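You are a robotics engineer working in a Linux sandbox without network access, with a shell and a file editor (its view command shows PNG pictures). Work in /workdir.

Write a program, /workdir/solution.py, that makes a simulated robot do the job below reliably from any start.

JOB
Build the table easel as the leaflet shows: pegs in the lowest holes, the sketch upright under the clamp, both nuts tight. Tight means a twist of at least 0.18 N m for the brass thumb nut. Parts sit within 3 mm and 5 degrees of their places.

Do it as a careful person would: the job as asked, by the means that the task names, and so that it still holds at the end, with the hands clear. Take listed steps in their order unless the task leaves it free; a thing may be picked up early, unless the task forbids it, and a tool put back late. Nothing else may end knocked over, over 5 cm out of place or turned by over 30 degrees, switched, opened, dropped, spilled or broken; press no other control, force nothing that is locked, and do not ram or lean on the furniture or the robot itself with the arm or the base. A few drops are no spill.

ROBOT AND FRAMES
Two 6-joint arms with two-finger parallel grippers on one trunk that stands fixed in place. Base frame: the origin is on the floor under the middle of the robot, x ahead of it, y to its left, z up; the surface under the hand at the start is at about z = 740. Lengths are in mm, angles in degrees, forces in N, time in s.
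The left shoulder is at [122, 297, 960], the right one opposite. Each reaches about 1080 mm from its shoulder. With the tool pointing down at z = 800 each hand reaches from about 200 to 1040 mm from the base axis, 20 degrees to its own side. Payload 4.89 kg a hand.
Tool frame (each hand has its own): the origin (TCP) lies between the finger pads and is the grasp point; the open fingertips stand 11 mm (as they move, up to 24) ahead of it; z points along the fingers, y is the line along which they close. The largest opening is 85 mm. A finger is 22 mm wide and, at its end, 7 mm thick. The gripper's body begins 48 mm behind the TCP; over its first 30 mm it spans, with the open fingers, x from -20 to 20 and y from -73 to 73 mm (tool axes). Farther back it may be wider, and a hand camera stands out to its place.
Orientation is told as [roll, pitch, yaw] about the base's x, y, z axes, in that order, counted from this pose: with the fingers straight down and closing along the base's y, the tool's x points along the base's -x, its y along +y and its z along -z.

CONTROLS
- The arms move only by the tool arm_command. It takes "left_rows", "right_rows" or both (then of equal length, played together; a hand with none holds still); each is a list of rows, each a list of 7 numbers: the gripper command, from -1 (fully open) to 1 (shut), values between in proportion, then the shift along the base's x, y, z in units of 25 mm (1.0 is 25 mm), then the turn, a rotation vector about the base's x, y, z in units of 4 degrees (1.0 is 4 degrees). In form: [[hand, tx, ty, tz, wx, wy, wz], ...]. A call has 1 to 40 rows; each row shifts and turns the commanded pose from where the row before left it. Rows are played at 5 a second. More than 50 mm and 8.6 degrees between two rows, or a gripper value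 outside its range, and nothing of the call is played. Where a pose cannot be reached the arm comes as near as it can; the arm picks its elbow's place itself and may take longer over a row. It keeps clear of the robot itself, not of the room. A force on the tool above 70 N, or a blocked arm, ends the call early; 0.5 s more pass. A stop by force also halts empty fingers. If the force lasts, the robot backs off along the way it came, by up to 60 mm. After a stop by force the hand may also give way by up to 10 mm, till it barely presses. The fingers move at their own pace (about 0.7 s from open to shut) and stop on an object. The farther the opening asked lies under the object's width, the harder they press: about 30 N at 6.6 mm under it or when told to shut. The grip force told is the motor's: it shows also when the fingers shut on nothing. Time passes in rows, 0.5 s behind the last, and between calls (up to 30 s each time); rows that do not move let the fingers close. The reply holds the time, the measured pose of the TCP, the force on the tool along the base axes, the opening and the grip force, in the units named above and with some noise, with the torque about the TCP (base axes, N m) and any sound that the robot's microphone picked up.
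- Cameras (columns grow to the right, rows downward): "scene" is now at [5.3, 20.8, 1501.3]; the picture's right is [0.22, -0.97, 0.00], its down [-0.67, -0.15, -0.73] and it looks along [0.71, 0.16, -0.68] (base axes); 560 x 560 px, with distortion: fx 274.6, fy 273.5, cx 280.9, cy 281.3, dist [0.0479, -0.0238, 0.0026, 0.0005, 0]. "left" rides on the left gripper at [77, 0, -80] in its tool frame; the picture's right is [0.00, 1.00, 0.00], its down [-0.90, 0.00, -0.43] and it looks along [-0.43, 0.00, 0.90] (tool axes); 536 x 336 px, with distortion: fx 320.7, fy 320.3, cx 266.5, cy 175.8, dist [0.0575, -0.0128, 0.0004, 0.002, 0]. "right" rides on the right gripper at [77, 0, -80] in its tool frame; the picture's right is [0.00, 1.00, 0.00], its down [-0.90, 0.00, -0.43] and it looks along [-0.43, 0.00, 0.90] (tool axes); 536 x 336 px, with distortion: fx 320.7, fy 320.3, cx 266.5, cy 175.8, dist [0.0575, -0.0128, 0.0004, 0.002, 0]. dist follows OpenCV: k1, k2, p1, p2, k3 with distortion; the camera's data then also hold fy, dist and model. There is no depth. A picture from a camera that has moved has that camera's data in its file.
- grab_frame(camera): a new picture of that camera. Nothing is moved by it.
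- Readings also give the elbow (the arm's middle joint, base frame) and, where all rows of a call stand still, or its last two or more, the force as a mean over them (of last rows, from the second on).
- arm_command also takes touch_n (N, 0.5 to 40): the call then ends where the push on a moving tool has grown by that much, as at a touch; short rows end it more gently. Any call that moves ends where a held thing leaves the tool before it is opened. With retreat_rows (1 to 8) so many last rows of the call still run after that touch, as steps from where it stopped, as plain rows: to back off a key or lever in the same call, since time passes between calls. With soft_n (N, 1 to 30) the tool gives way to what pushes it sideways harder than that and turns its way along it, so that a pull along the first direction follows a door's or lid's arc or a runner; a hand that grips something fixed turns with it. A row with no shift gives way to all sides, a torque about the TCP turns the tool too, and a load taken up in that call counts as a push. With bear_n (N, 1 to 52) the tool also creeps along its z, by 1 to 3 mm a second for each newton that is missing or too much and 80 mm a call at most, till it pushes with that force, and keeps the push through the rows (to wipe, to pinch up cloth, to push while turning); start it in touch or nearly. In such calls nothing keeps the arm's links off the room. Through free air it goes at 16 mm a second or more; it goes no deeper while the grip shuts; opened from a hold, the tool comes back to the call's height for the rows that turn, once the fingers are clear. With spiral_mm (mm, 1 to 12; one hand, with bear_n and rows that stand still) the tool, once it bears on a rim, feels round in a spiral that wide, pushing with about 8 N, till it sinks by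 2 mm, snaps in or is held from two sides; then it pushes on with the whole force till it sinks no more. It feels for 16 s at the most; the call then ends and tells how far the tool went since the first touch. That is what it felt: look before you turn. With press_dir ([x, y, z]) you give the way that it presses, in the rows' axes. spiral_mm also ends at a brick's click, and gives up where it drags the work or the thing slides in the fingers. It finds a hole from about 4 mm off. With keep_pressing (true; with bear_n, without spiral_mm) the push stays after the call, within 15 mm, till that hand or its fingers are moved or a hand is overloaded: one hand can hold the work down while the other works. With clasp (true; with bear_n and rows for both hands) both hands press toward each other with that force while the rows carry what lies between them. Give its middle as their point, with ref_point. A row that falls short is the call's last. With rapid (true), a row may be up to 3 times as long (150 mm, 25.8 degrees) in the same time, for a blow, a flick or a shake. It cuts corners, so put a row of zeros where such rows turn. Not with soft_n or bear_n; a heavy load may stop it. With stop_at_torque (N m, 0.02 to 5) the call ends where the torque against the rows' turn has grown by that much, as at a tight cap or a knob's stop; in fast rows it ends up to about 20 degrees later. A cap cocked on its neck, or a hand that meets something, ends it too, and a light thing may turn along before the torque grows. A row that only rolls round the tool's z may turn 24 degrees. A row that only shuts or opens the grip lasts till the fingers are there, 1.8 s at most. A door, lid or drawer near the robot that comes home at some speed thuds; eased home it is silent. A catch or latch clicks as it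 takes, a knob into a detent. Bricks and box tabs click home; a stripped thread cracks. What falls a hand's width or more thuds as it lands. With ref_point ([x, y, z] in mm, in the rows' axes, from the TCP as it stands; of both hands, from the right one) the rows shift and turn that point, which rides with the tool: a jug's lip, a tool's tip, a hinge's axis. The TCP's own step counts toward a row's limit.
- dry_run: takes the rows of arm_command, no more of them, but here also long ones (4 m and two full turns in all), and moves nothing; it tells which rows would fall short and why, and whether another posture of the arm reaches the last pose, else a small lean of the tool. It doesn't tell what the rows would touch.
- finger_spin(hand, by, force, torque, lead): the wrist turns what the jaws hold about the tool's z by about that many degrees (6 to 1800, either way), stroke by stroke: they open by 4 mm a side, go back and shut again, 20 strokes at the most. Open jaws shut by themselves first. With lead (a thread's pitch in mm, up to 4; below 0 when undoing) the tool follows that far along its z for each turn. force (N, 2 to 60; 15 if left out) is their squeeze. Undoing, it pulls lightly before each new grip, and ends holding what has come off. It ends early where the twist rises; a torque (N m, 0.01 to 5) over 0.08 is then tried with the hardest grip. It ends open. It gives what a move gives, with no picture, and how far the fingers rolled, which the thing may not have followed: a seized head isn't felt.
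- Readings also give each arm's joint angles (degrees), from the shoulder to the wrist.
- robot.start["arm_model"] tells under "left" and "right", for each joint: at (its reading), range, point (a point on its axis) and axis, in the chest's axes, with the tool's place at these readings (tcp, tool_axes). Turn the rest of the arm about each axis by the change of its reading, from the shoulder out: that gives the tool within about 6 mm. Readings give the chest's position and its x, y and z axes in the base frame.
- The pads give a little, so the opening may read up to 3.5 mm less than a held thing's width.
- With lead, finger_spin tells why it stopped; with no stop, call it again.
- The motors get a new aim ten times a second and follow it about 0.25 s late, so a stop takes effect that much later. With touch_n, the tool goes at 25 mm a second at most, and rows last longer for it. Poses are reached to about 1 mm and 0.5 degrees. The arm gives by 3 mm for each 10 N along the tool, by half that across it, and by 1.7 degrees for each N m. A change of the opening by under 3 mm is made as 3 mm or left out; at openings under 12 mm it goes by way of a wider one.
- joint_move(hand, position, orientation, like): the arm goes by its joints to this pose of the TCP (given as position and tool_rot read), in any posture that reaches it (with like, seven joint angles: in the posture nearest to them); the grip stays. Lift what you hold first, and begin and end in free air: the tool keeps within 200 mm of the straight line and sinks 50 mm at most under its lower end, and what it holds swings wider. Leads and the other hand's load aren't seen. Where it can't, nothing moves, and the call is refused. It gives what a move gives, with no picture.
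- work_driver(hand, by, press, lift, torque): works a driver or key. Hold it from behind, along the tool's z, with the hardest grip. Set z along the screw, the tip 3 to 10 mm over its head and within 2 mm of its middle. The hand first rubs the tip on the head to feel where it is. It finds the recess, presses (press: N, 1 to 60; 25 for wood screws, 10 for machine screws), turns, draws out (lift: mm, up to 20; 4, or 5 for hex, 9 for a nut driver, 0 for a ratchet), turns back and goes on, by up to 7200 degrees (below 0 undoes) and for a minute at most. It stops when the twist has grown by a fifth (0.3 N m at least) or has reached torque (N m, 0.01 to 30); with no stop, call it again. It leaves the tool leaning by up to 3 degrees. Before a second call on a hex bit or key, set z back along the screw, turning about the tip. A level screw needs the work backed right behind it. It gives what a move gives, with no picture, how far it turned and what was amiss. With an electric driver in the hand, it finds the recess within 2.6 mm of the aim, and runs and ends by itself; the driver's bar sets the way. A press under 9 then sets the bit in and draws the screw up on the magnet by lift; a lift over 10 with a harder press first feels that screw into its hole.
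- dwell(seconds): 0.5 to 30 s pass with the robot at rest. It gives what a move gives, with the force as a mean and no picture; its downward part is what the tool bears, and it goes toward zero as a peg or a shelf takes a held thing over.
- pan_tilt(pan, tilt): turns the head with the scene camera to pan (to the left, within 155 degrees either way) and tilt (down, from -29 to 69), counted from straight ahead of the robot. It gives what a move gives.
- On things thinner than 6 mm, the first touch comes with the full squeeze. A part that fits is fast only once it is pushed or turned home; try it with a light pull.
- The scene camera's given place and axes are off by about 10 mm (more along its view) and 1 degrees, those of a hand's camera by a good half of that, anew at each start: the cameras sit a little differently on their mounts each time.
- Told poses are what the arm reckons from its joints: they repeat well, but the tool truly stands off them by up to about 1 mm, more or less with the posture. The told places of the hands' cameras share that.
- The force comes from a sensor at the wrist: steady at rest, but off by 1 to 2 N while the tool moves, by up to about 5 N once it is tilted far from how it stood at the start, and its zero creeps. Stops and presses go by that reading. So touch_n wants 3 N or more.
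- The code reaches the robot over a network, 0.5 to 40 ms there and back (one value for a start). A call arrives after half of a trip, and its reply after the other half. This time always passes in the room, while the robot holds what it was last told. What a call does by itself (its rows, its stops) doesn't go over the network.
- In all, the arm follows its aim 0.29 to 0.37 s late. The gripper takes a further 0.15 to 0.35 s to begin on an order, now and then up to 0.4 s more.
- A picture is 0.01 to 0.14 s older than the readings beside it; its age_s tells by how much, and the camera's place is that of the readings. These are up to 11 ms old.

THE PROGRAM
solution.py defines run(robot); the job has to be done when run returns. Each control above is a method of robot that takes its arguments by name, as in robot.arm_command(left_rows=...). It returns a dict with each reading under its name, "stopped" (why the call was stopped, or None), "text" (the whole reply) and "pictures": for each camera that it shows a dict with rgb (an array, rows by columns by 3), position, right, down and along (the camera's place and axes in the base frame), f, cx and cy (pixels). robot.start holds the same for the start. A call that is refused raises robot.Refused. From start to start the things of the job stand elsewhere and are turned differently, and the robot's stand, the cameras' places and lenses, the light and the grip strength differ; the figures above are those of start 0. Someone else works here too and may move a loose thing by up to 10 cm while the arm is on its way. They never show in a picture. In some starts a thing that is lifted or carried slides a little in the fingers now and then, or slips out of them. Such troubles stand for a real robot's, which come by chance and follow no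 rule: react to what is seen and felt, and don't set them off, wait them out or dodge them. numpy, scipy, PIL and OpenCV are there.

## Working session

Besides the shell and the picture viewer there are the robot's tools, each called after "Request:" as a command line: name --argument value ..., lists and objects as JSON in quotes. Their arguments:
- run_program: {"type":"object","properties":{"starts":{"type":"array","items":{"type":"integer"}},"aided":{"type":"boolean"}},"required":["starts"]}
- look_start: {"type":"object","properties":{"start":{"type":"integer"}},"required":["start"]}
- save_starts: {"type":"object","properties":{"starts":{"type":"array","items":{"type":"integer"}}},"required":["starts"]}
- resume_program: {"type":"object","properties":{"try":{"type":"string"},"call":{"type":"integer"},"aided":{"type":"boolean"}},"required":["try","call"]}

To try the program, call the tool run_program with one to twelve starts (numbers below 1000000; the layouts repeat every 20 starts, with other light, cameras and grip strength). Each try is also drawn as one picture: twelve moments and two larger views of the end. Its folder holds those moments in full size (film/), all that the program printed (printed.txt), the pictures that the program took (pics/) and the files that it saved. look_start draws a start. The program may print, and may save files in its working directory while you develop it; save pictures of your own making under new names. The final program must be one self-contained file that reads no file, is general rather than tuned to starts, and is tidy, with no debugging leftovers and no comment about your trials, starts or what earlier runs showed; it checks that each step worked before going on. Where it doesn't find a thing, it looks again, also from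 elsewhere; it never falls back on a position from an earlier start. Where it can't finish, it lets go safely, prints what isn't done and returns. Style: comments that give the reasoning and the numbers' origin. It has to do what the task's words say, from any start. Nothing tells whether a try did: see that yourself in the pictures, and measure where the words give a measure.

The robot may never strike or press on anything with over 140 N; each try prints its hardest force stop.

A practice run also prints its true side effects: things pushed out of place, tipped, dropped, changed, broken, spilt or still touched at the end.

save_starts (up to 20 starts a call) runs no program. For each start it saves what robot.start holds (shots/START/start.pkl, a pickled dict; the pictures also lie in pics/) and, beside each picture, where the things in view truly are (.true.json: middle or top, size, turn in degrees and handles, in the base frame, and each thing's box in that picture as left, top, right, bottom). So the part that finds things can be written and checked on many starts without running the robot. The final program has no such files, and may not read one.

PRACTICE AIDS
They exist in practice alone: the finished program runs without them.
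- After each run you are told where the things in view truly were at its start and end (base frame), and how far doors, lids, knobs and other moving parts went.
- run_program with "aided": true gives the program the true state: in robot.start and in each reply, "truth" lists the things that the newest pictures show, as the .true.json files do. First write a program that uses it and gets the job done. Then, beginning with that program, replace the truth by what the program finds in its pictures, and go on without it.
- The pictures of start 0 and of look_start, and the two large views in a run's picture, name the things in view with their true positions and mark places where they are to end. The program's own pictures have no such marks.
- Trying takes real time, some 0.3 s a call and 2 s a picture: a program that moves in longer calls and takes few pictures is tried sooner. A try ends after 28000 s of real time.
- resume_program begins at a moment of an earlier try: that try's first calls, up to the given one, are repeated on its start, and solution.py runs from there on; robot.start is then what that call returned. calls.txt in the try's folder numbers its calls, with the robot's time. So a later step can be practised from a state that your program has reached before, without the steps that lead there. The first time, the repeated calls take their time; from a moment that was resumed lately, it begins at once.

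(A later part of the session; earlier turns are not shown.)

```bash
cd /workdir; cp dev/final_074.py solution.py; cat runs/077_start229/log.txt | cut -c1-260; cat dev/vw.py; cd dev; python3 - <<'E'
import pickle,glob
from mont import *
fs=sorted(glob.glob('/workdir/runs/077_start229/v*.pkl')); print(len(fs))
ims=[pickle.load(open(f,'rb'))['rgb'][:,:,::-1] for f in fs]
mont([ims[i] for i in (0,1,2,6,7,8,9,4)],'/workdir/m0.png',2,1.4)
E
```

```text
 797.2 H [[  -0.25    0.93   -0.28  662.4 ]
 [   0.9     0.33    0.29  196.5 ]
 [   0.36   -0.18   -0.91 1036.3 ]
 [   0.      0.      0.      1.  ]] [0.5 0.5 6. ] [-0.04 -0.07 -0.05] 19.60
 797.2 tcp in goal [[-0.93 -0.   -0.37  3.62]
 [-0.    1.    0.01 -4.89]
 [ 0.37  0.01 -0.93 31.42]
 [ 0.    0.    0.    1.  ]]
 797.2 truth [ 662.4  196.5 1036.3] [('brass washer', [658.0, 198.0, 1016.0], 10, array([-4.9,  0. , 20.2]))]
 801.3 view -55 90 1
 803.8 view -50 30 1
 805.2    # right ['right hand out of reach, approached as far as the arm can: row 3 (row 3: the arm would meet the other arm; short by 5.0 mm and 2.0 degrees)'] [ 0.  -0.6 -2.7] 85.10
 805.2 view -45 0 0
 808.2 view -45 60 1
 812.1   arrived 0.93 0.22
 813.0 truth [ 662.4  196.6 1039.3] [('brass washer', [658.0, 198.0, 1019.0], 10, array([-5. ,  0.1, 20.2]))]
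 813.0 [-0.1  0.4  0.4] 19.60
 814.0 truth [ 665.7  197.9 1058.4] [('brass washer', [661.0, 199.0, 1038.0], 11, array([-5.3, -0.2, 20.3]))]
 815.8 truth [ 705.2  186.4 1039.2] [('brass washer', [700.0, 187.0, 1019.0], 11, array([-5.5, -0.9, 20.1]))]
 819.0 truth [ 637.8  163.  1052. ] [('brass washer', [633.0, 164.0, 1032.0], 11, array([-5.2, -0.4, 19.9]))]
 822.1 truth [ 670.4  176.7 1045.9] [('brass washer', [666.0, 178.0, 1026.0], 11, array([-4.9,  0.1, 19.8]))]
 837.9   pads 0.97
 837.9 cal 5 0.94 [ 0.75 -0.73 -8.26 -0.39 -0.14  0.75] [614.83 119.25 739.61]
 837.9   pads 0.97
 837.9 cal 5 0.94 [ 0.84 -0.74 -8.26 -0.39 -0.16  0.75] [614.82 119.26 739.62]
# offline access to the views kept by a dev run
import pickle,glob,offline
g=offline.load('x_dev.py'); globals().update({k:v for k,v in g.items() if not k.startswith('__')})
g['log']=lambda *a:print(*[('%.2f'%x if isinstance(x,float) else x) for x in a]); g['extra']=lambda a:''
def load(run,n):
    d=pickle.load(open(glob.glob(f'/workdir/runs/{run}*/v{n:03d}.pkl')[0] if isinstance(n,int) else n,'rb'))
    W=Job(offline.FakeRobot(0)); a=W.arms[d['side']=='right']; DEV['W']=W
    a.mount,a.teal,a.pose,a.aim,a.width,a.opening=d['mount'],d['teal'],d['tool'],d['tool'],d['width'],d['width']
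    W.table,W.top=d['table'],d['top']
    for k,p,pl,h in d['things']:
        t=Thing(k,p); t.place,t.held=pl,h; W.things.append(t)
        if k=='base': W.base=t
        if h is not None: a.load=t
    W.solids()
    return W,a,View(d,a)
def zoom(v,things,at,half=45,s=7,screens=()):
    c=v.project(at)[0].round().astype(int); x0,y0=np.clip(c-half,0,v.size-2*half)
    im=cv2.resize(np.ascontiguousarray(v.rgb[y0:y0+2*half,x0:x0+2*half,::-1]),None,fx=s,fy=s,interpolation=cv2.INTER_CUBIC)
    for th in things:
        t=Trace(v,th.shape,inv(v.pose)@th.pose,[*screens,*[b for o in things if o is not th for b in o.solids()]]).search(2.5); m=t.match(np.zeros(len(t.uv)),1)[0]
        for p,mm in zip(t.uv,m): cv2.circle(im,tuple((((p-[x0,y0]+.5)*s-.5)*16).round().astype(int)),26,(0,255,0) if abs(mm)<.7 else (255,0,0) if abs(mm)<2 else (0,0,255),-1,cv2.LINE_AA,4)
    return im
15
```

View /workdir/m0.png

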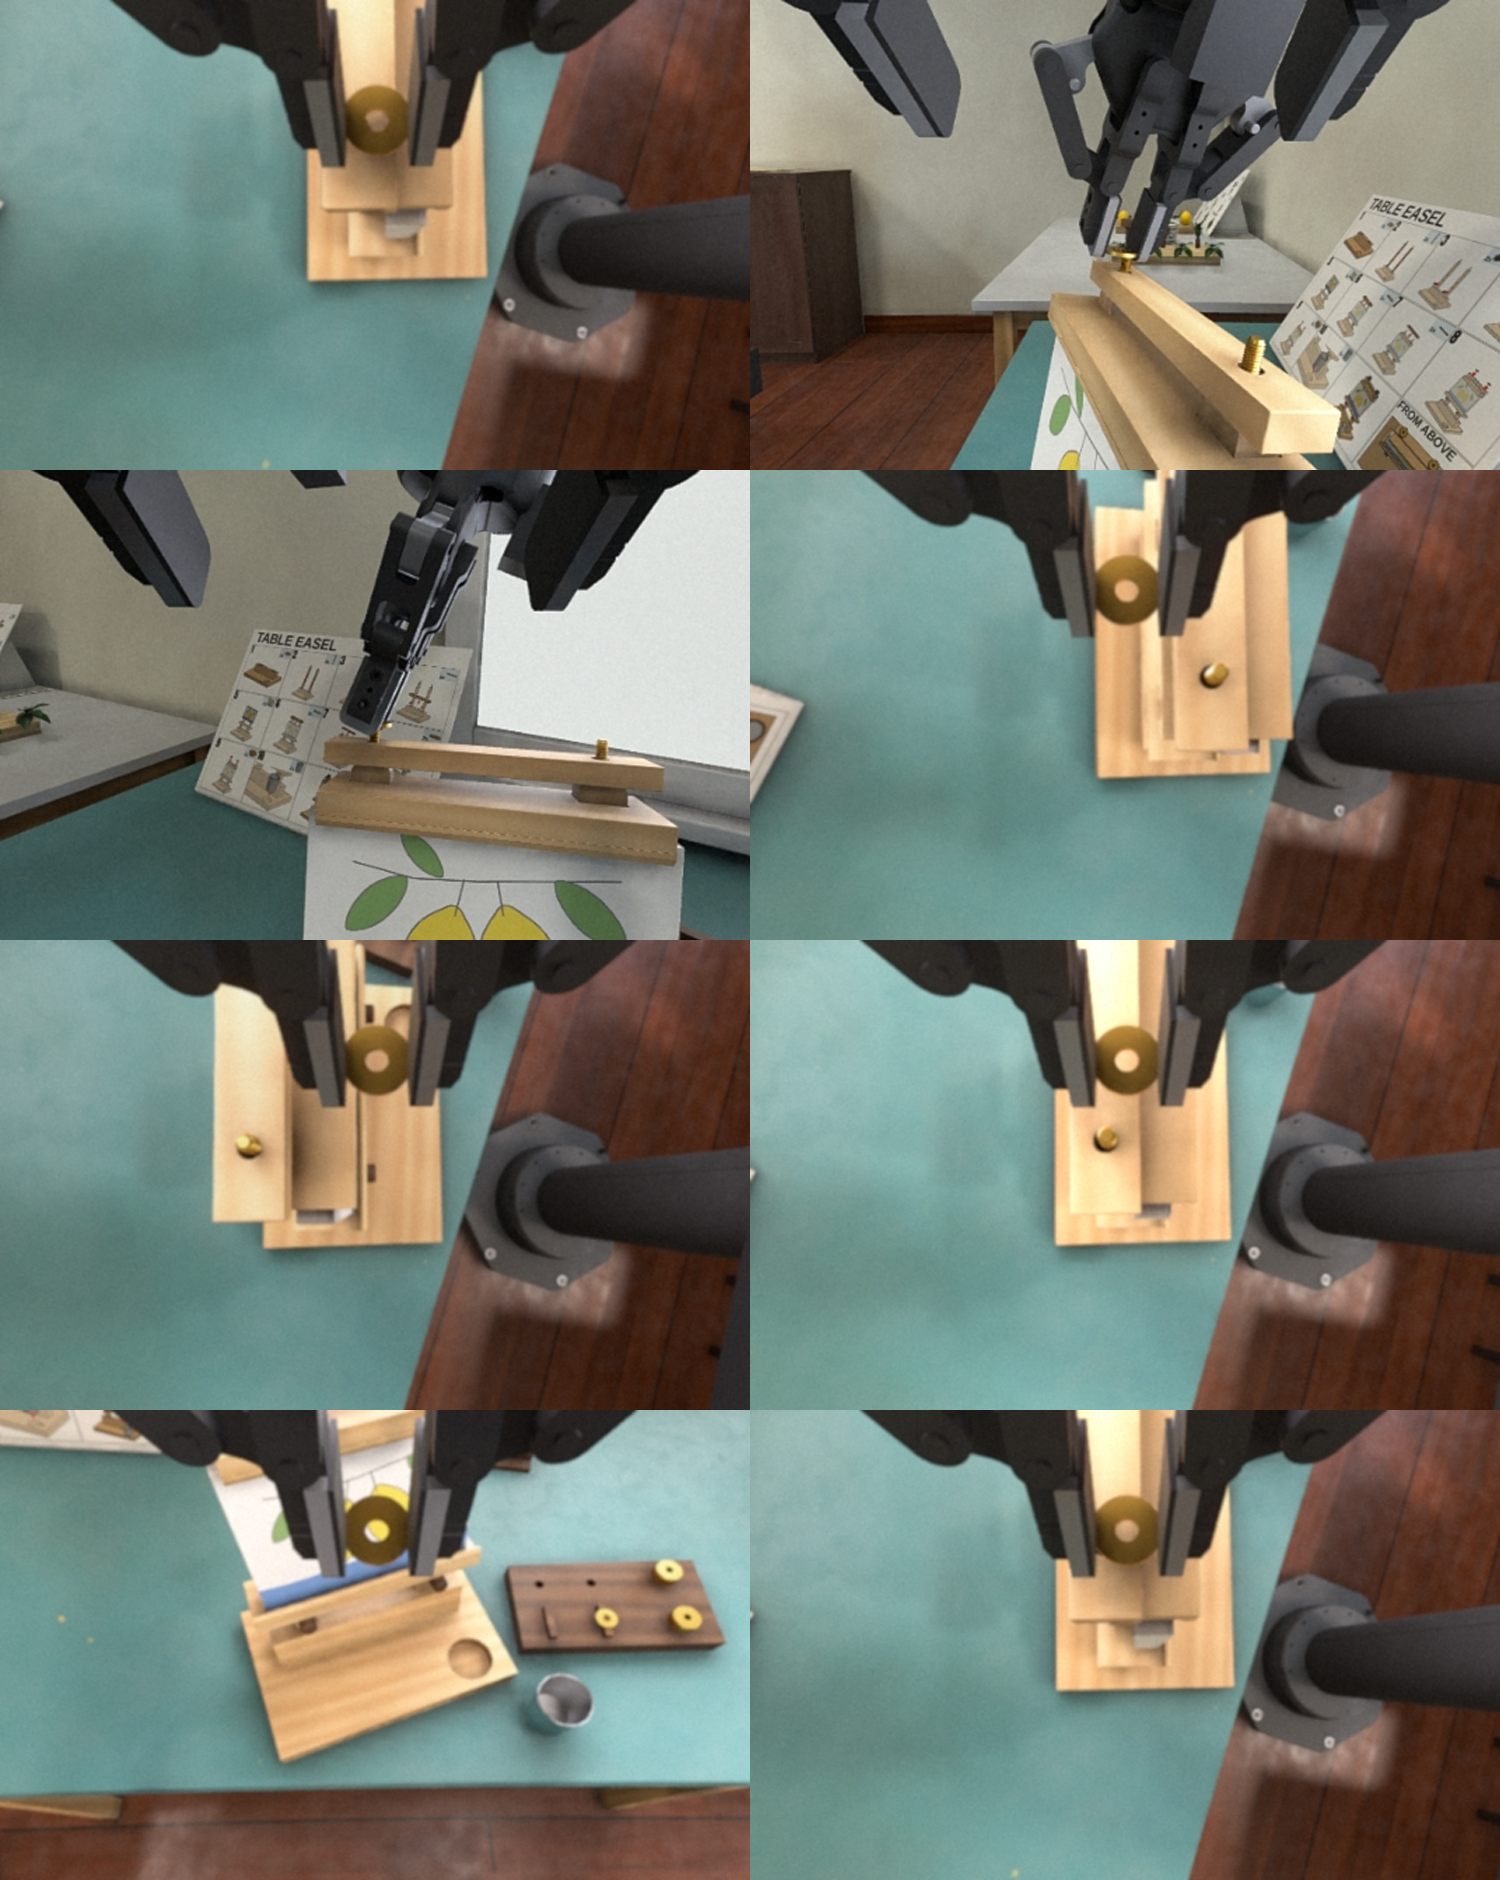

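```bash
cd /workdir/dev; cat > t_229.py <<'E'
from vw import *
from mont import mont
import sys
DEV['shots']=False
W,a,_=load('077_start229',15); mount=a.mount; things=W.things
print('base',untwist(W.base.pose))
ds=[pickle.load(open(f'/workdir/runs/077_start229/v{n:03d}.pkl','rb')) for n in (7,8,9,10)]
gs=[x for x in grips('washer') if x.cost==2]; grip=gs[0]
print('nominal centre in tool',apply(inv(grip.tool),(0,0,1)), 'cost0',apply(inv(grips('washer')[0].tool),(0,0,1)))
place=STEPS[8][1]
way=max(likenesses('washer'),key=lambda w:-gap(shift(),turn(rotvec_of(inv(W.base.pose@place@w@grip.tool)@ds[0]['tool'])))[1])
base0=W.base.pose
def trial(dx=0,dy=0,show=False):
    W.things=[t for t in things if t.kind not in('washer',)]; W.base.pose=base0@shift(dx,dy)
    for p in W.built(): p.pose=W.base.pose@p.place
    t=Thing('washer',shift()); W.things.append(t); a.load=t; a.gripped=t.held=inv(grip.tool); a.hold=Hold(0,a,grip,43,place@way,shift()); a.squeeze=20
    views=[]
    for d in ds:
        a.pose=a.aim=d['tool']; a.width=d['width']; a.look=lambda d=d:View(d,a)
        goal,e=W.line_up(a,place@way,views)
    print('=>',dx,dy,'goal',(inv(base0@place)@goal)[:3,3],'held',apply(t.held,(0,0,1)),e)
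    if show:
        up=min(W.built(['upright']),key=lambda u:gap(u.place,place)[0])
        mont([zoom(v,[up,*W.built(['rail']),Thing('washer',v.tool@t.held)],(goal[:3,3]+(v.tool@t.held)[:3,3])/2,80,4,W.solids([up,t,*W.built(['rail'])])) for v in views],'/workdir/m0.png',2,1)
W.table=739.62
trial(show=True)
g['log']=lambda *a:0
for dx,dy in ((0,-2),(0,2),(2,0),(-2,0)): trial(dx,dy)
E
python3 t_229.py
```

```text
base [614.82 119.26 739.62   0.     0.   -70.47]
nominal centre in tool [-4.31  0.   21.16] cost0 [ 0.    0.   19.85]
  in hand [ 0.95  0.05 -0.01  0.    0.    0.  ] 0.87
  easel [ 0.13  2.08 -0.86 -0.    0.   -0.17] 0.69
  mate [ 0.17 -0.03  0.02  0.03  0.17 -0.  ] 0.79 top [ 0.81 -0.16  0.02]
  in hand [ 0.87 -0.06 -0.01 -0.    0.   -0.  ] 0.78
  loose [ 1.12 -0.75 -0.  ] 0.89 0.88
  mate [-0.05 -0.   -0.21 -0.01 -0.06  0.  ] 0.81 top [ 0.54 -0.12 -0.2 ]
  in hand [ 0.97 -0.08 -0.02 -0.    0.   -0.  ] 0.76
  loose [ 0.75 -3.05 -6.26] 0.89 0.82
  mate [ 0.02 -0.02 -0.13  0.01  0.01  0.  ] 0.80 top [ 0.59 -0.16 -0.33]
  in hand [ 0.88 -0.03 -0.02 -0.    0.   -0.  ] 0.76
  loose [ 1.17 -1.16 -0.47] 0.91 0.90
  SLID
  mate [ 0.03 -0.01 -0.11 -0.01 -0.01  0.  ] 0.79 top [ 0.59 -0.14 -0.44]
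=> 0 0 goal [ 0.95  2.23 -0.86] held [-5.9  -0.03 21.76] 0.7913885425071517
=> 0 -2 goal [ 0.95  2.22 -0.83] held [-5.9  -0.03 21.76] 0.7913885425071517
=> 0 2 goal [ 0.95  2.21 -0.76] held [-5.9  -0.03 21.76] 0.7913885425071517
=> 2 0 goal [ 0.95  2.22 -0.8 ] held [-5.9  -0.03 21.76] 0.7747377686496002
=> -2 0 goal [ 0.94  2.22 -0.77] held [-5.9  -0.03 21.76] 0.7913885425071517
```

View /workdir/m0.png

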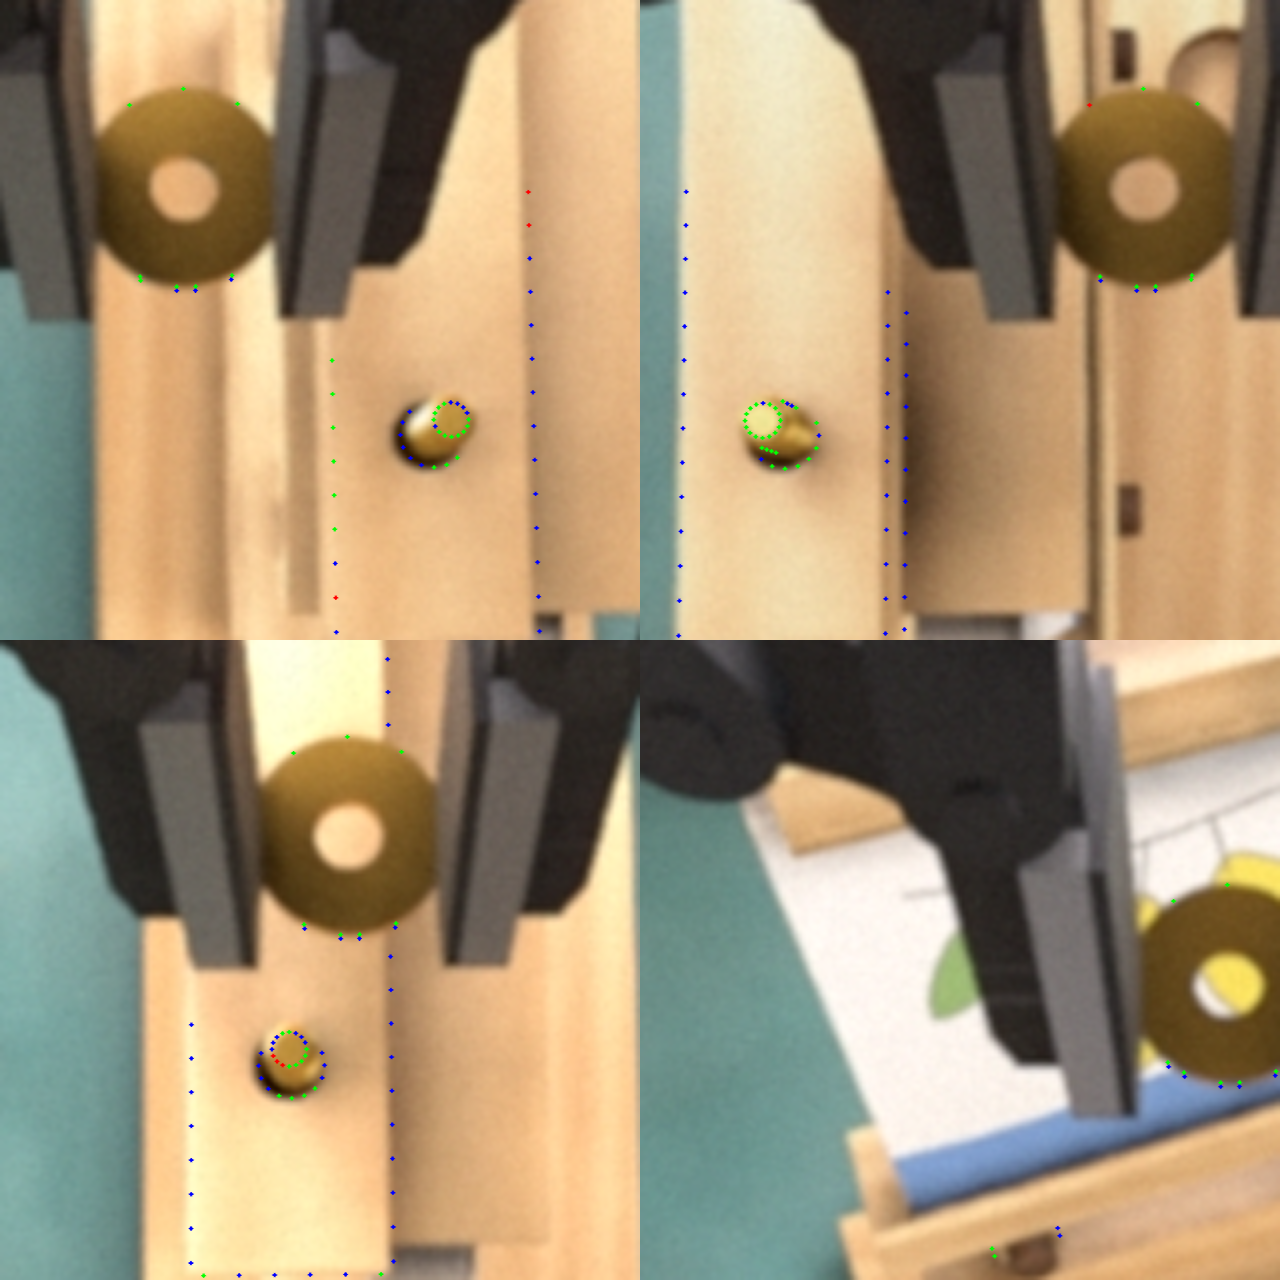

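```bash
cd /workdir/dev; sed -i 's/for n in (7,8,9,10)/for n in (6,7,8,9)/' t_229.py; python3 t_229.py; cat p2_shapes.py; grep -n "def hidden" -A22 p*.py
```

```text
base [614.82 119.26 739.62   0.     0.   -70.47]
nominal centre in tool [-4.31  0.   21.16] cost0 [ 0.    0.   19.85]
  in hand [ 0.84  0.03 -0.   -0.    0.    0.  ] 0.72
  loose [ 1.19 -0.9   0.  ] 0.83 0.82
  easel [ 0.08 -0.1   0.74 -0.    0.   -0.16] 0.73
  mate [ 0. -0. -0.  0. -0. -0.] 0.00 top [-0. -0. -0.]
  in hand [ 0.95  0.05 -0.01  0.    0.    0.  ] 0.87
  mate [ 0.15  0.45 -0.02 -0.48  0.16 -0.  ] 0.74 top [ 0.75  2.26 -0.03]
  in hand [ 0.87 -0.06 -0.01 -0.    0.   -0.  ] 0.78
  loose [ 1.12 -0.75 -0.  ] 0.89 0.88
  mate [-0.05 -0.11 -0.05  0.1  -0.07 -0.  ] 0.77 top [ 0.44  1.77 -0.07]
  in hand [ 0.97 -0.08 -0.02 -0.    0.   -0.  ] 0.76
  loose [ 0.75 -3.05 -6.26] 0.89 0.82
  mate [ 0.02 -0.02 -0.03  0.    0.01 -0.  ] 0.71 top [ 0.48  1.73 -0.11]
=> 0 0 goal [0.78 1.72 0.64] held [-5.21 -0.08 20.82] 0.711864406779661
=> 0 -2 goal [0.78 1.72 0.64] held [-5.21 -0.08 20.82] 0.711864406779661
=> 0 2 goal [0.78 1.72 0.64] held [-5.21 -0.08 20.82] 0.711864406779661
=> 2 0 goal [0.78 1.73 0.63] held [-5.21 -0.08 20.82] 0.711864406779661
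=> -2 0 goal [0.78 1.73 0.62] held [-5.21 -0.08 20.82] 0.711864406779661


# ---------------------------------------------------------------------------
# Shapes: the edges by which a thing is seen, and the solids by which it hides
# other things and stands in the hand's way.
# ---------------------------------------------------------------------------
class Shape:
    def __init__(self):
        self.samples = []   # point, tangent, worth, normals of the two faces at the edge
        self.rounds = []    # cylinders and cones, whose outline depends on the viewpoint
        self.solids = []    # (pose, half sizes) of boxes

    def edge(self, a, b, n1, n2=None, step=4.0):
        a, b = np.asarray(a, float), np.asarray(b, float)
        length = np.linalg.norm(b - a)
        n = max(3, int(length / step))
        inset = min(1.5, 0.2 * length) / length     # corners blur into the next edge
        worth = min(1, 60 / length)                 # a long edge also fits when slid along itself
        for t in np.linspace(inset, 1 - inset, n):
            self.samples.append(np.r_[a + t * (b - a), (b - a) / length, worth, n1, n1 if n2 is None else n2])

    def box(self, size, pose, skip=()):
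        """A box; skip names faces or pairs of faces ("-z", "+y+z") that show no edges."""
        half = np.asarray(size, float) / 2
        self.solids.append((pose, half))
        for i, j in ((0, 1), (0, 2), (1, 2)):
            k = 3 - i - j
            for si, sj in itertools.product((-1, 1), repeat=2):
                fi, fj = "-+"[si > 0] + "xyz"[i], "-+"[sj > 0] + "xyz"[j]
                if fi in skip or fj in skip or fi + fj in skip:
                    continue
                ends = np.zeros((2, 3))
                ends[:, i], ends[:, j], ends[:, k] = si * half[i], sj * half[j], (-half[k], half[k])
                self.edge(*apply(pose, ends), si * pose[:3, i], sj * pose[:3, j])

    def rim(self, pose, width, depth):
        """The rim of a square hole in the face whose outward normal is the pose's z."""
        corners = apply(pose, np.array([[-1, -1, 0], [1, -1, 0], [1, 1, 0], [-1, 1, 0]]) * [width / 2, depth / 2, 0])
        for a, b in zip(corners, np.roll(corners, -1, 0)):
            self.edge(a, b, pose[:3, 2], step=2.0)

    def ring(self, pose, diameter, outer=False):
        """A round edge in the face whose outward normal is the pose's z."""
        for a in np.linspace(0, 2 * np.pi, int(np.clip(1.6 * diameter, 16, 56)), endpoint=False):
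            out = pose[:3, :3] @ [np.cos(a), np.sin(a), 0]
            n = pose[:3, 2]
            self.samples.append(np.r_[pose[:3, 3] + out * diameter / 2, np.cross(n, out), 1, n, out if outer else n])

    def round(self, pose, z0, z1, d0, d1=None):
        """The side of a cylinder or cone along the pose's z."""
        d1 = d0 if d1 is None else d1
        self.rounds.append((pose, z0, z1, d0 / 2, d1 / 2))

    def seen_from(self, eye):
        """The edge points that face an eye given in the shape's frame, with tangents and worths."""
        if not isinstance(self.samples, np.ndarray):
            self.samples = np.array(self.samples).reshape(-1, 13)
        s = self.samples
        to_eye = unit(eye - s[:, :3])
        facing = np.c_[(s[:, 7:10] * to_eye).sum(1), (s[:, 10:] * to_eye).sum(1)]
        blunt = np.abs((s[:, 7:10] * s[:, 10:]).sum(1) - 0.9) < 0.09     # these show only as an outline
        s = s[(facing.max(1) > 0.12) & ~(blunt & (facing.min(1) > 0))]
        rows = [s[:, :7]]
        for pose, z0, z1, r0, r1 in self.rounds:
            e = apply(inv(pose), eye)
            dist = np.hypot(e[0], e[1])
            r_eye = r0 + (r1 - r0) * (e[2] - z0) / (z1 - z0)
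            if dist < 1.2 * abs(r_eye) + 0.2 * abs(e[2] - z0):
                continue
            t = np.linspace(0.1, 0.9, max(4, int((z1 - z0) / 2)))[:, None]
            for side in (-1, 1):
                a = np.arctan2(e[1], e[0]) + side * np.arccos(r_eye / dist)
                p0, p1 = apply(pose, [[r * np.cos(a), r * np.sin(a), z] for r, z in ((r0, z0), (r1, z1))])
                rows.append(np.c_[p0 + t * (p1 - p0), np.tile([*unit(p1 - p0), 1], (len(t), 1))])
        rows = np.vstack(rows)
        return rows[:, :3], rows[:, 3:6], rows[:, 6]


def hidden(points, eye, solids, grow=-0.3):
    """Which points lie behind one of the boxes, seen from the eye."""
    out = np.zeros(len(points), bool)
    for pose, half in solids:
        back = inv(pose)
        p, e = apply(back, points), apply(back, eye)
        d = e - p
        d[np.abs(d) < 1e-9] = 1e-9
        t0, t1 = (-half - grow - p) / d, (half + grow - p) / d
        near, far = np.minimum(t0, t1).max(1), np.maximum(t0, t1).min(1)
        out |= (near < far) & (far > 0) & (near < 1)
    return out


def placed(shape, pose):
    """The shape's solids at a pose."""
    return [(pose @ p, half) for p, half in shape.solids]


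def corners(pose, half):
    return apply(pose, list(itertools.product(*[(-h, h) for h in half])))
p2_shapes.py:79:def hidden(points, eye, solids, grow=-0.3):
p2_shapes.py-80-    """Which points lie behind one of the boxes, seen from the eye."""
p2_shapes.py-81-    out = np.zeros(len(points), bool)
p2_shapes.py-82-    for pose, half in solids:
p2_shapes.py-83-        back = inv(pose)
p2_shapes.py-84-        p, e = apply(back, points), apply(back, eye)
p2_shapes.py-85-        d = e - p
p2_shapes.py-86-        d[np.abs(d) < 1e-9] = 1e-9
p2_shapes.py-87-        t0, t1 = (-half - grow - p) / d, (half + grow - p) / d
p2_shapes.py-88-        near, far = np.minimum(t0, t1).max(1), np.maximum(t0, t1).min(1)
p2_shapes.py-89-        out |= (near < far) & (far > 0) & (near < 1)
p2_shapes.py-90-    return out
p2_shapes.py-91-
p2_shapes.py-92-
p2_shapes.py-93-def placed(shape, pose):
p2_shapes.py-94-    """The shape's solids at a pose."""
p2_shapes.py-95-    return [(pose @ p, half) for p, half in shape.solids]
p2_shapes.py-96-
p2_shapes.py-97-
p2_shapes.py-98-def corners(pose, half):
p2_shapes.py-99-    return apply(pose, list(itertools.product(*[(-h, h) for h in half])))
```

```bash
cd /workdir/dev; python3 - <<'E'
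from vw import *
W,a,_=load('077_start229',15)
print(repr(untwist(inv(CAMERA)@a.mount).round(3).tolist()))
E
cat > z_two.py <<'E'
# experiments in the middle of tries of a final build
def easel_state(job,x,y,z,yaw,n):
    job.base=Thing('base',shift(x,y,z)@rz(yaw)); job.base.place=shift(); job.things=[job.base]; job.table=z
    for kind,place in STEPS[:n]:
        t=Thing(kind,job.base.pose@place); t.place=EASEL@inv(FEET)@place if kind=='upright' else place; t.pose=job.base.pose@t.place; job.things.append(t)
def recal(job):
    with job.minding([Thing('unknown',shift(1130,0,740),plain_shape((640,1600,275)))]):
        for arm in job.arms: arm.opening=arm.width
        for arm in job.arms[::-1]:
            arm.mount=CAMERA
            views=job.close_ups(arm,apply(job.base.pose,(0,0,30)),1.1)
            tints=np.vstack([v.tints()[~v.blind&(v.rgb[...,0]<250)] for v in views])
            arm.teal=np.median(tints[tints[:,0]<np.percentile(tints[:,0],15)+0.1],0)
            for _ in range(2):
                pose,edges=calibrate(arm,views,job.base.pose,job.solids([job.base]))
                log('cal',arm.side,len(views),edges,untwist(inv(CAMERA)@arm.mount),pose[:3,3])
                job.move_easel(pose@inv(job.base.pose))
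    job.table=job.base.pose[2,3]
def run(robot):
    job=Job(robot); DEV['W']=job
    def tr(cam,w): log('truth',[(t['name'],t['centre'],t['tilt'],t['yaw']) for t in robot.grab_frame(camera=cam).get('truth',[]) if w in t['name'] or 'block' in t['name']])
    if robot.start['time_s']>900:
        easel_state(job,605,-50,740,-90,11); recal(job); job.doubted={'nut','peg'}; job.block_x=rz(-93)[:3,0]
        checkpoint(job,15)
        for r in (2,3,4): log('survey',r,'from view',DEV['v']+1); job.survey(r); tr('right','nut'); tr('scene','nut')
        checkpoint(job,15)
        return
    a=job.arms[0]; easel_state(job,614.82,119.26,739.62,-70.47,8)
    a.mount=CAMERA@twist([0.84,-0.74,-8.26,-0.39,-0.16,0.75]); a.opening=0
    grip=[x for x in grips('washer') if x.cost==2][0]; place=STEPS[8][1]
    way=max(likenesses('washer'),key=lambda w:-gap(shift(),turn(rotvec_of(inv(job.base.pose@place@w@grip.tool)@a.pose)))[1])
    t=Thing('washer',shift()); job.things.append(t); a.load=t; a.gripped=t.held=inv(grip.tool); a.hold=Hold(0,a,grip,43,place@way,shift())
    fitting=FITTINGS['washer']; goal=job.base.pose@place@way
    log('station is off by',(inv(job.base.pose@place)@a.pose)[:3,3]-(inv(job.base.pose@place)@job.station(goal,grip.tool,fitting,fitting.looks[0]))[:3,3])
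    real=job.travel; job.travel=lambda *x:None
    goal=job.approach(a,place@way); job.travel=real
    log('goal',goal[:3,3]); tr('left','washer')
    for dx,dy in ((0,-2),(0,2),(2,0),(-2,0)):
        job.move_easel(job.base.pose@shift(dx,dy)@inv(job.base.pose))
        for p in job.built(): p.pose=job.base.pose@p.place
        a.line(moved(a.aim,(0,0,15)))
        goal=job.approach(a,place@way); log('goal',goal[:3,3])
    job.insert(a,goal,fitting); a.look(); tr('left','washer')
E
python3 build.py z_two.py
```

```text
[0.841, -0.737, -8.264, -0.389, -0.155, 0.751]
2500 lines
```

Request:
resume_program --try "075_start229" --call 427 --aided true

```text
start 229: the program crashed; ended at 850 s after 99 calls; force stops 0; side effects: ez washer0 is still touched; picture: runs/078_start229/film.png
truly, at the start (base frame, mm): easel base middle [631.0, 122.0, 770.0], turned -179.0 degrees; canvas ledge middle [907.0, 143.0, 749.0], turned 162.0 degrees; sketched canvas middle [904.0, -28.0, 811.0], turned -100.0 degrees; canvas clamp middle [737.0, 431.0, 749.0], turned -78.0 degrees; top rail middle [846.0, 450.0, 746.0], turned -82.0 degrees; steel water cup middle [543.0, -47.0, 765.0], turned 104.0 degrees; easel upright middle [532.0, 382.0, 748.0], turned 5.0 degrees; ledge peg middle [534.0, 13.0, 764.0], turned 11.0 degrees; brass washer middle [633.0, -59.0, 769.0], turned -89.0 degrees; easel upright middle [656.0, 430.0, 748.0], turned 2.0 degrees; ledge peg middle [790.0, -22.0, 764.0], turned 148.0 degrees; brass washer middle [634.0, -114.0, 769.0], turned -89.0 degrees; brass thumb nut middle [631.0, -189.0, 767.0], turned -89.0 degrees; brass thumb nut middle [687.0, -188.0, 767.0], turned -89.0 degrees; small parts block middle [658.0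, -128.0, 754.0], turned -89.0 degrees; canvas holder middle [904.0, -28.0, 755.0], turned -100.0 degrees
truly, at the end (base frame, mm): easel base middle [616.0, 120.0, 770.0], turned -70.0 degrees; canvas ledge middle [644.0, 130.0, 845.0], turned -70.0 degrees; sketched canvas middle [649.0, 130.0, 912.0], turned -70.0 degrees; canvas clamp middle [668.0, 138.0, 976.0], turned -71.0 degrees; top rail middle [681.0, 143.0, 998.0], turned -70.0 degrees; steel water cup middle [543.0, -47.0, 765.0], turned 104.0 degrees; easel upright middle [680.0, 79.0, 888.0], turned -70.0 degrees; brass washer middle [658.0, 199.0, 1018.0], turned -5.0 degrees; easel upright middle [640.0, 191.0, 888.0], turned -70.0 degrees; brass washer middle [634.0, -114.0, 769.0], turned -89.0 degrees; brass thumb nut middle [631.0, -189.0, 767.0], turned -89.0 degrees; brass thumb nut middle [687.0, -188.0, 767.0], turned -89.0 degrees; small parts block middle [658.0, -128.0, 754.0], turned -89.0 degrees; canvas holder middle [905.0, -28.0, 755.0], turned -100.0 degrees
Traceback (most recent call last):
  File "solution.py", line 2500, in run
    job.insert(a,goal,fitting); a.look(); tr('left','washer')
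    ~~~~~~~~~~^^^^^^^^^^^^^^^^
  File "solution.py", line 2103, in insert
    raise Trouble("the %s sticks %.0f mm short of its place" % (thing.kind, left))
<run_path>.Trouble: the washer sticks 8 mm short of its place
```

Request:
resume_program --try "075_start227" --call 512 --aided true

```text
start 227: the program ran to its end; ended at 1189 s after 131 calls; force stops 0; side effects: none; picture: runs/079_start227/film.png
truly, at the start (base frame, mm): easel base middle [677.0, -16.0, 770.0], turned -66.0 degrees; canvas ledge middle [650.0, 279.0, 749.0], turned -86.0 degrees; sketched canvas middle [709.0, -315.0, 811.0], turned -109.0 degrees; canvas clamp middle [726.0, 270.0, 749.0], turned -90.0 degrees; top rail middle [802.0, 309.0, 746.0], turned -73.0 degrees; steel water cup middle [470.0, -336.0, 765.0], turned 32.0 degrees; easel upright middle [497.0, 214.0, 748.0], turned 9.0 degrees; ledge peg middle [833.0, -71.0, 764.0], turned 4.0 degrees; brass washer middle [553.0, -217.0, 769.0], turned -93.0 degrees; easel upright middle [581.0, 326.0, 748.0], turned -4.0 degrees; ledge peg middle [866.0, -226.0, 764.0], turned -84.0 degrees; brass washer middle [550.0, -272.0, 769.0], turned -93.0 degrees; brass thumb nut middle [543.0, -347.0, 767.0], turned -93.0 degrees; brass thumb nut middle [599.0, -349.0, 767.0], turned -93.0 degrees; canvas holder middle [709.0, -315.0, 755.0], turned -109.0 degrees; small parts block middle [574.0, -288.0, 754.0], turned -93.0 degrees
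truly, at the end (base frame, mm): easel base middle [605.0, -50.0, 770.0], turned -90.0 degrees; canvas ledge middle [634.0, -50.0, 845.0], turned -90.0 degrees; sketched canvas middle [639.0, -50.0, 912.0], turned -89.0 degrees; canvas clamp middle [659.0, -50.0, 976.0], turned -89.0 degrees; top rail middle [674.0, -50.0, 998.0], turned -89.0 degrees; steel water cup middle [470.0, -336.0, 765.0], turned 32.0 degrees; easel upright middle [652.0, -110.0, 888.0], turned -90.0 degrees; easel upright middle [651.0, 10.0, 888.0], turned -90.0 degrees; brass thumb nut middle [641.0, -238.0, 754.0], turned 164.0 degrees; brass thumb nut middle [674.0, 10.0, 1014.0], turned 122.0 degrees; small parts block middle [574.0, -288.0, 754.0], turned -92.0 degrees; canvas holder middle [709.0, -315.0, 755.0], turned -109.0 degrees
```

```bash
cd /workdir; cp dev/final_074.py solution.py; cut -c1-200 runs/078_start229/log.txt | grep -v "in hand"; cut -c1-260 runs/079_start227/log.txt | grep -v "arrived\|seat"
```

```text
 755.9 station is off by [ 0.23  1.77 -0.6 ]
 755.9   loose [ 1.28 -1.17  0.  ] 0.87 0.86
 755.9   SLID
 755.9   easel [ 0.04 -0.47  0.57 -0.   -0.    0.02] 0.64
 755.9   mate [-0. -0.  0. -0.  0.  0.] 0.00 top [-0.  0. -0.]
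 757.9   mate [-0.17 -0.15 -0.04  0.15 -0.17 -0.  ] 0.79 top [-0.82 -0.73 -0.04]
 760.1   mate [-0.02  0.03 -0.1  -0.03 -0.02  0.  ] 0.54 top [-0.92 -0.57 -0.14]
 761.7   mate [-0.04  0.03 -0.12 -0.03 -0.04  0.  ] 0.55 top [-1.12 -0.41 -0.26]
 762.9 goal [ 657.92  199.44 1004.54]
 762.9 truth [('brass washer', [661.0, 202.0, 1027.0], 11, -6.0), ('brass washer', [634.0, -114.0, 769.0], 0, -89.0), ('small parts block', [658.0, -128.0, 754.0], 0, -89.0)]
 764.9   arrived 1.09 0.36
 764.9   easel [ 0.28  2.33  0.67 -0.    0.   -0.06] 0.65
 764.9   mate [-0.  0.  0.  0. -0. -0.] 0.00 top [-0. -0.  0.]
 766.8   mate [-0.2  -0.41 -0.03  0.43 -0.21 -0.  ] 0.53 top [-1.01 -2.02 -0.04]
 768.9   mate [ 0.    0.01 -0.09 -0.01  0.   -0.  ] 0.40 top [-0.99 -1.95 -0.12]
 770.7   mate [ 0.01 -0.   -0.06  0.    0.01 -0.  ] 0.45 top [-0.94 -1.97 -0.18]
 771.9 goal [ 656.98  198.53 1005.01]
 773.9   arrived 0.60 0.38
 773.9   easel [-0.18 -1.99  0.66 -0.    0.    0.05] 0.70
 773.9   mate [ 0. -0.  0. -0.  0. -0.] 0.00 top [ 0.  0. -0.]
 775.8   mate [-0.14 -0.41 -0.02  0.43 -0.15 -0.  ] 0.63 top [-0.71 -2.03 -0.03]
 777.9   mate [-0.02  0.05 -0.09 -0.06 -0.02  0.  ] 0.49 top [-0.8  -1.76 -0.12]
 779.5   mate [ 0.02 -0.05 -0.09  0.05  0.02  0.  ] 0.47 top [-0.71 -2.01 -0.21]
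 780.7 goal [ 656.88  198.51 1004.98]
 782.7   arrived 0.81 0.42
 782.7   easel [-2.01  0.24  0.6  -0.   -0.    0.05] 0.62
 782.7   mate [-0. -0.  0.  0. -0.  0.] 0.00 top [0. 0. 0.]
 784.5   mate [-0.12 -0.4  -0.01  0.42 -0.12  0.  ] 0.70 top [-0.58 -1.98 -0.02]
 786.7   mate [-0.01  0.   -0.04 -0.   -0.01 -0.  ] 0.51 top [-0.61 -1.97 -0.06]
 788.5   mate [-0.    0.01 -0.02 -0.   -0.   -0.  ] 0.49 top [-0.62 -1.95 -0.08]
 789.7 goal [ 657.15  198.57 1005.04]
 791.7   arrived 1.14 0.51
 791.7   easel [ 1.96 -0.25  0.56 -0.   -0.   -0.11] 0.65
 791.7   mate [-0. -0.  0. -0.  0.  0.] 0.00 top [-0. -0. -0.]
 793.6   mate [-0.14 -0.4  -0.03  0.42 -0.14  0.  ] 0.42 top [-0.67 -1.99 -0.04]
 795.8   mate [-0.    0.   -0.09 -0.   -0.   -0.  ] 0.34 top [-0.69 -1.99 -0.12]
 797.6   mate [ 0.02  0.   -0.01 -0.    0.02 -0.  ] 0.37 top [-0.59 -1.98 -0.13]
 798.8 goal [ 657.03  198.41 1004.95]
 803.4      [-0.49  0.27 12.62 -0.2   0.25  0.38] [0. 0. 0.] [0. 0. 0.] 19.60
 804.3      [-0.25  0.49 10.32 -0.2   0.25  0.38] [-0.18  0.29  0.56] [-0.05 -0.06  0.01] 19.60
 805.2      [-0.43 -0.27  8.35 -0.2   0.25  0.38] [-0.45  0.68  2.46] [-0.1  -0.07  0.04] 19.60
 806.1      [-0.2   0.13  8.31 -0.1   0.25  0.35] [-0.71  0.15  7.65] [-0.09 -0.13  0.04] 19.60
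 806.1   landed 8.31 5.90
 806.1   stuck 0 0 8.31
 811.5      [ 0.39  0.42 10.92 -0.2   0.25  0.38] [0. 0. 0.] [0. 0. 0.] 19.60
 812.4      [ 0.24 -0.23  8.87 -0.2   0.25  0.38] [ 0.12 -0.22 -0.24] [0.04 0.02 0.01] 19.60
 813.3      [ 0.68 -0.03  8.28 -0.1   0.25  0.35] [-0.05 -0.34  4.31] [0.01 0.01 0.01] 19.60
 813.3   landed 8.28 6.10
 813.3   stuck 1.90 0.00 8.28
 818.7      [-0.39 -0.85 11.8  -0.2   0.25  0.38] [0. 0. 0.] [0. 0. 0.] 19.60
 819.6      [ 0.55 -0.31  8.74 -0.2   0.25  0.38] [ 0.15 -0.38 -0.58] [ 0.06  0.06 -0.01] 19.60
 820.5      [ 0.26  0.01  8.29 -0.1   0.35  0.36] [ 0.08 -0.61  4.36] [ 0.05  0.05 -0.  ] 19.60
 820.5   landed 8.29 6.30
 820.5   stuck -1.90 0.00 8.29
 825.9      [-0.28 -0.14 10.92 -0.2   0.25  0.38] [0. 0. 0.] [0. 0. 0.] 19.60
 826.8      [-0.49 -0.63  8.69 -0.2   0.25  0.38] [-0.22 -0.1   0.39] [ 0.   -0.07 -0.  ] 19.60
 827.7      [ 0.36 -0.81  8.24 -0.1   0.25  0.35] [-0.1  -0.36  5.12] [-0.   -0.06  0.  ] 19.60
 827.7   landed 8.24 6.50
 827.7   stuck 0.95 1.65 8.24
 833.0      [-0.04  0.28 10.48 -0.2   0.25  0.38] [0. 0. 0.] [0. 0. 0.] 19.60
 833.9      [-0.22 -0.48  8.51 -0.2   0.25  0.38] [-0.57 -0.13  0.08] [ 0.01 -0.12  0.02] 19.60
 834.8      [-0.12 -0.13  8.36 -0.1   0.25  0.35] [-0.65 -0.49  3.98] [ 0.05 -0.08  0.01] 19.60
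 834.8   landed 8.36 6.70
 834.8   stuck -0.95 -1.65 8.36
 840.2      [ 0.31 -0.57 10.63 -0.2   0.25  0.38] [0. 0. 0.] [0. 0. 0.] 19.60
 841.1      [ 0.4  -0.19  8.36 -0.2   0.25  0.38] [-0.7  -0.5   0.01] [ 0.09 -0.09 -0.03] 19.60
 842.0      [ 0.33 -0.62  8.18 -0.1   0.25  0.35] [-0.63 -0.25  6.16] [ 0.08 -0.04 -0.02] 19.60
 842.0   landed 8.18 6.90
 842.0   stuck -0.95 1.65 8.18
 847.4      [ 0.03  0.48 10.72 -0.2   0.25  0.38] [0. 0. 0.] [0. 0. 0.] 19.60
 848.3      [-0.06 -0.34  8.84 -0.2   0.25  0.38] [0.11 0.59 0.11] [-0.1   0.01  0.01] 19.60
 849.2      [ 0.01 -0.02  8.39 -0.1   0.25  0.35] [-0.51  0.08  4.69] [-0.08 -0.07  0.03] 19.60
 849.2   landed 8.39 7.10
 849.2   stuck 0.95 -1.65 8.39
1003.3   pads 0.89
1003.3 cal right 5 0.96 [ 0.79 -4.75  0.58  0.05  0.06 -0.32] [604.92 -49.69 739.85]
1003.3   pads 0.89
1003.3 cal right 5 0.96 [ 0.79 -4.74  0.57  0.06  0.06 -0.32] [604.91 -49.7  739.84]
1020.8   pads 0.98
1020.8 cal left 5 0.96 [-4.15  0.06 -0.72 -0.19  0.43  0.16] [604.62 -49.7  739.27]
1020.8   pads 0.98
1020.8 cal left 5 0.96 [-4.15  0.07 -0.72 -0.19  0.43  0.16] [604.61 -49.7  739.25]
1020.8 == checkpoint 15
1020.8 survey 2 from view 11
1053.5   found easel 0.74 [604.78 -49.94 739.25]
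1053.5   found leaflet 0.56 [880.53 245.08 739.25] -84
1053.5   found block 0.90 [ 573.66 -288.14  739.25] 88
1053.5   found cup 0.81 [ 469.77 -335.73  739.25] 0
1072.9   hunt nut 0.63 [ 639.27 -236.39  746.75] 5
1072.9     close 0.52 [ 638.6  -238.24  751.35] tilt 90.00
1072.9 truth [('brass thumb nut', [641.0, -238.0, 754.0], 140, 164.0), ('brass thumb nut', [674.0, 10.0, 1014.0], 11, 122.0), ('small parts block', [574.0, -288.0, 754.0], 0, -92.0)]
1072.9 truth [('brass thumb nut', [641.0, -238.0, 754.0], 140, 164.0), ('brass thumb nut', [674.0, 10.0, 1014.0], 11, 122.0), ('small parts block', [574.0, -288.0, 754.0], 0, -92.0)]
1072.9 survey 3 from view 26
1110.0   found easel 0.75 [604.79 -49.82 739.25]
1110.0   found leaflet 0.53 [880.69 241.45 739.25] -84
1110.0   found block 0.91 [ 573.43 -288.35  739.25] 88
1110.0   found cup 0.86 [ 469.83 -336.13  739.25] 0
1129.5   hunt nut 0.64 [ 638.63 -236.96  746.75] 5
1129.5     close 0.52 [ 640.35 -237.06  750.15] tilt 90.00
1129.5 truth [('brass thumb nut', [641.0, -238.0, 754.0], 140, 164.0), ('brass thumb nut', [674.0, 10.0, 1014.0], 11, 122.0), ('small parts block', [574.0, -288.0, 754.0], 0, -92.0)]
1129.5 truth [('brass thumb nut', [641.0, -238.0, 754.0], 140, 164.0), ('brass thumb nut', [674.0, 10.0, 1014.0], 11, 122.0), ('small parts block', [574.0, -288.0, 754.0], 0, -92.0)]
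1129.5 survey 4 from view 43
1166.3   found easel 0.79 [604.67 -49.84 739.25]
1166.3   found leaflet 0.53 [880.93 240.61 739.25] -84
1166.3   found block 0.93 [ 573.35 -288.16  739.25] 88
1166.3   found cup 0.84 [ 469.77 -335.92  739.25] 0
1186.0   hunt nut 0.68 [ 638.93 -237.59  746.75] 5
1186.0     close 0.52 [ 637.9  -239.86  751.39] tilt 90.00
1186.0 truth [('brass thumb nut', [641.0, -238.0, 754.0], 140, 164.0), ('brass thumb nut', [674.0, 10.0, 1014.0], 11, 122.0), ('small parts block', [574.0, -288.0, 754.0], 0, -92.0)]
1186.0 truth [('brass thumb nut', [641.0, -238.0, 754.0], 140, 164.0), ('brass thumb nut', [674.0, 10.0, 1014.0], 11, 122.0), ('small parts block', [574.0, -288.0, 754.0], 0, -92.0)]
1186.0 == checkpoint 115
```

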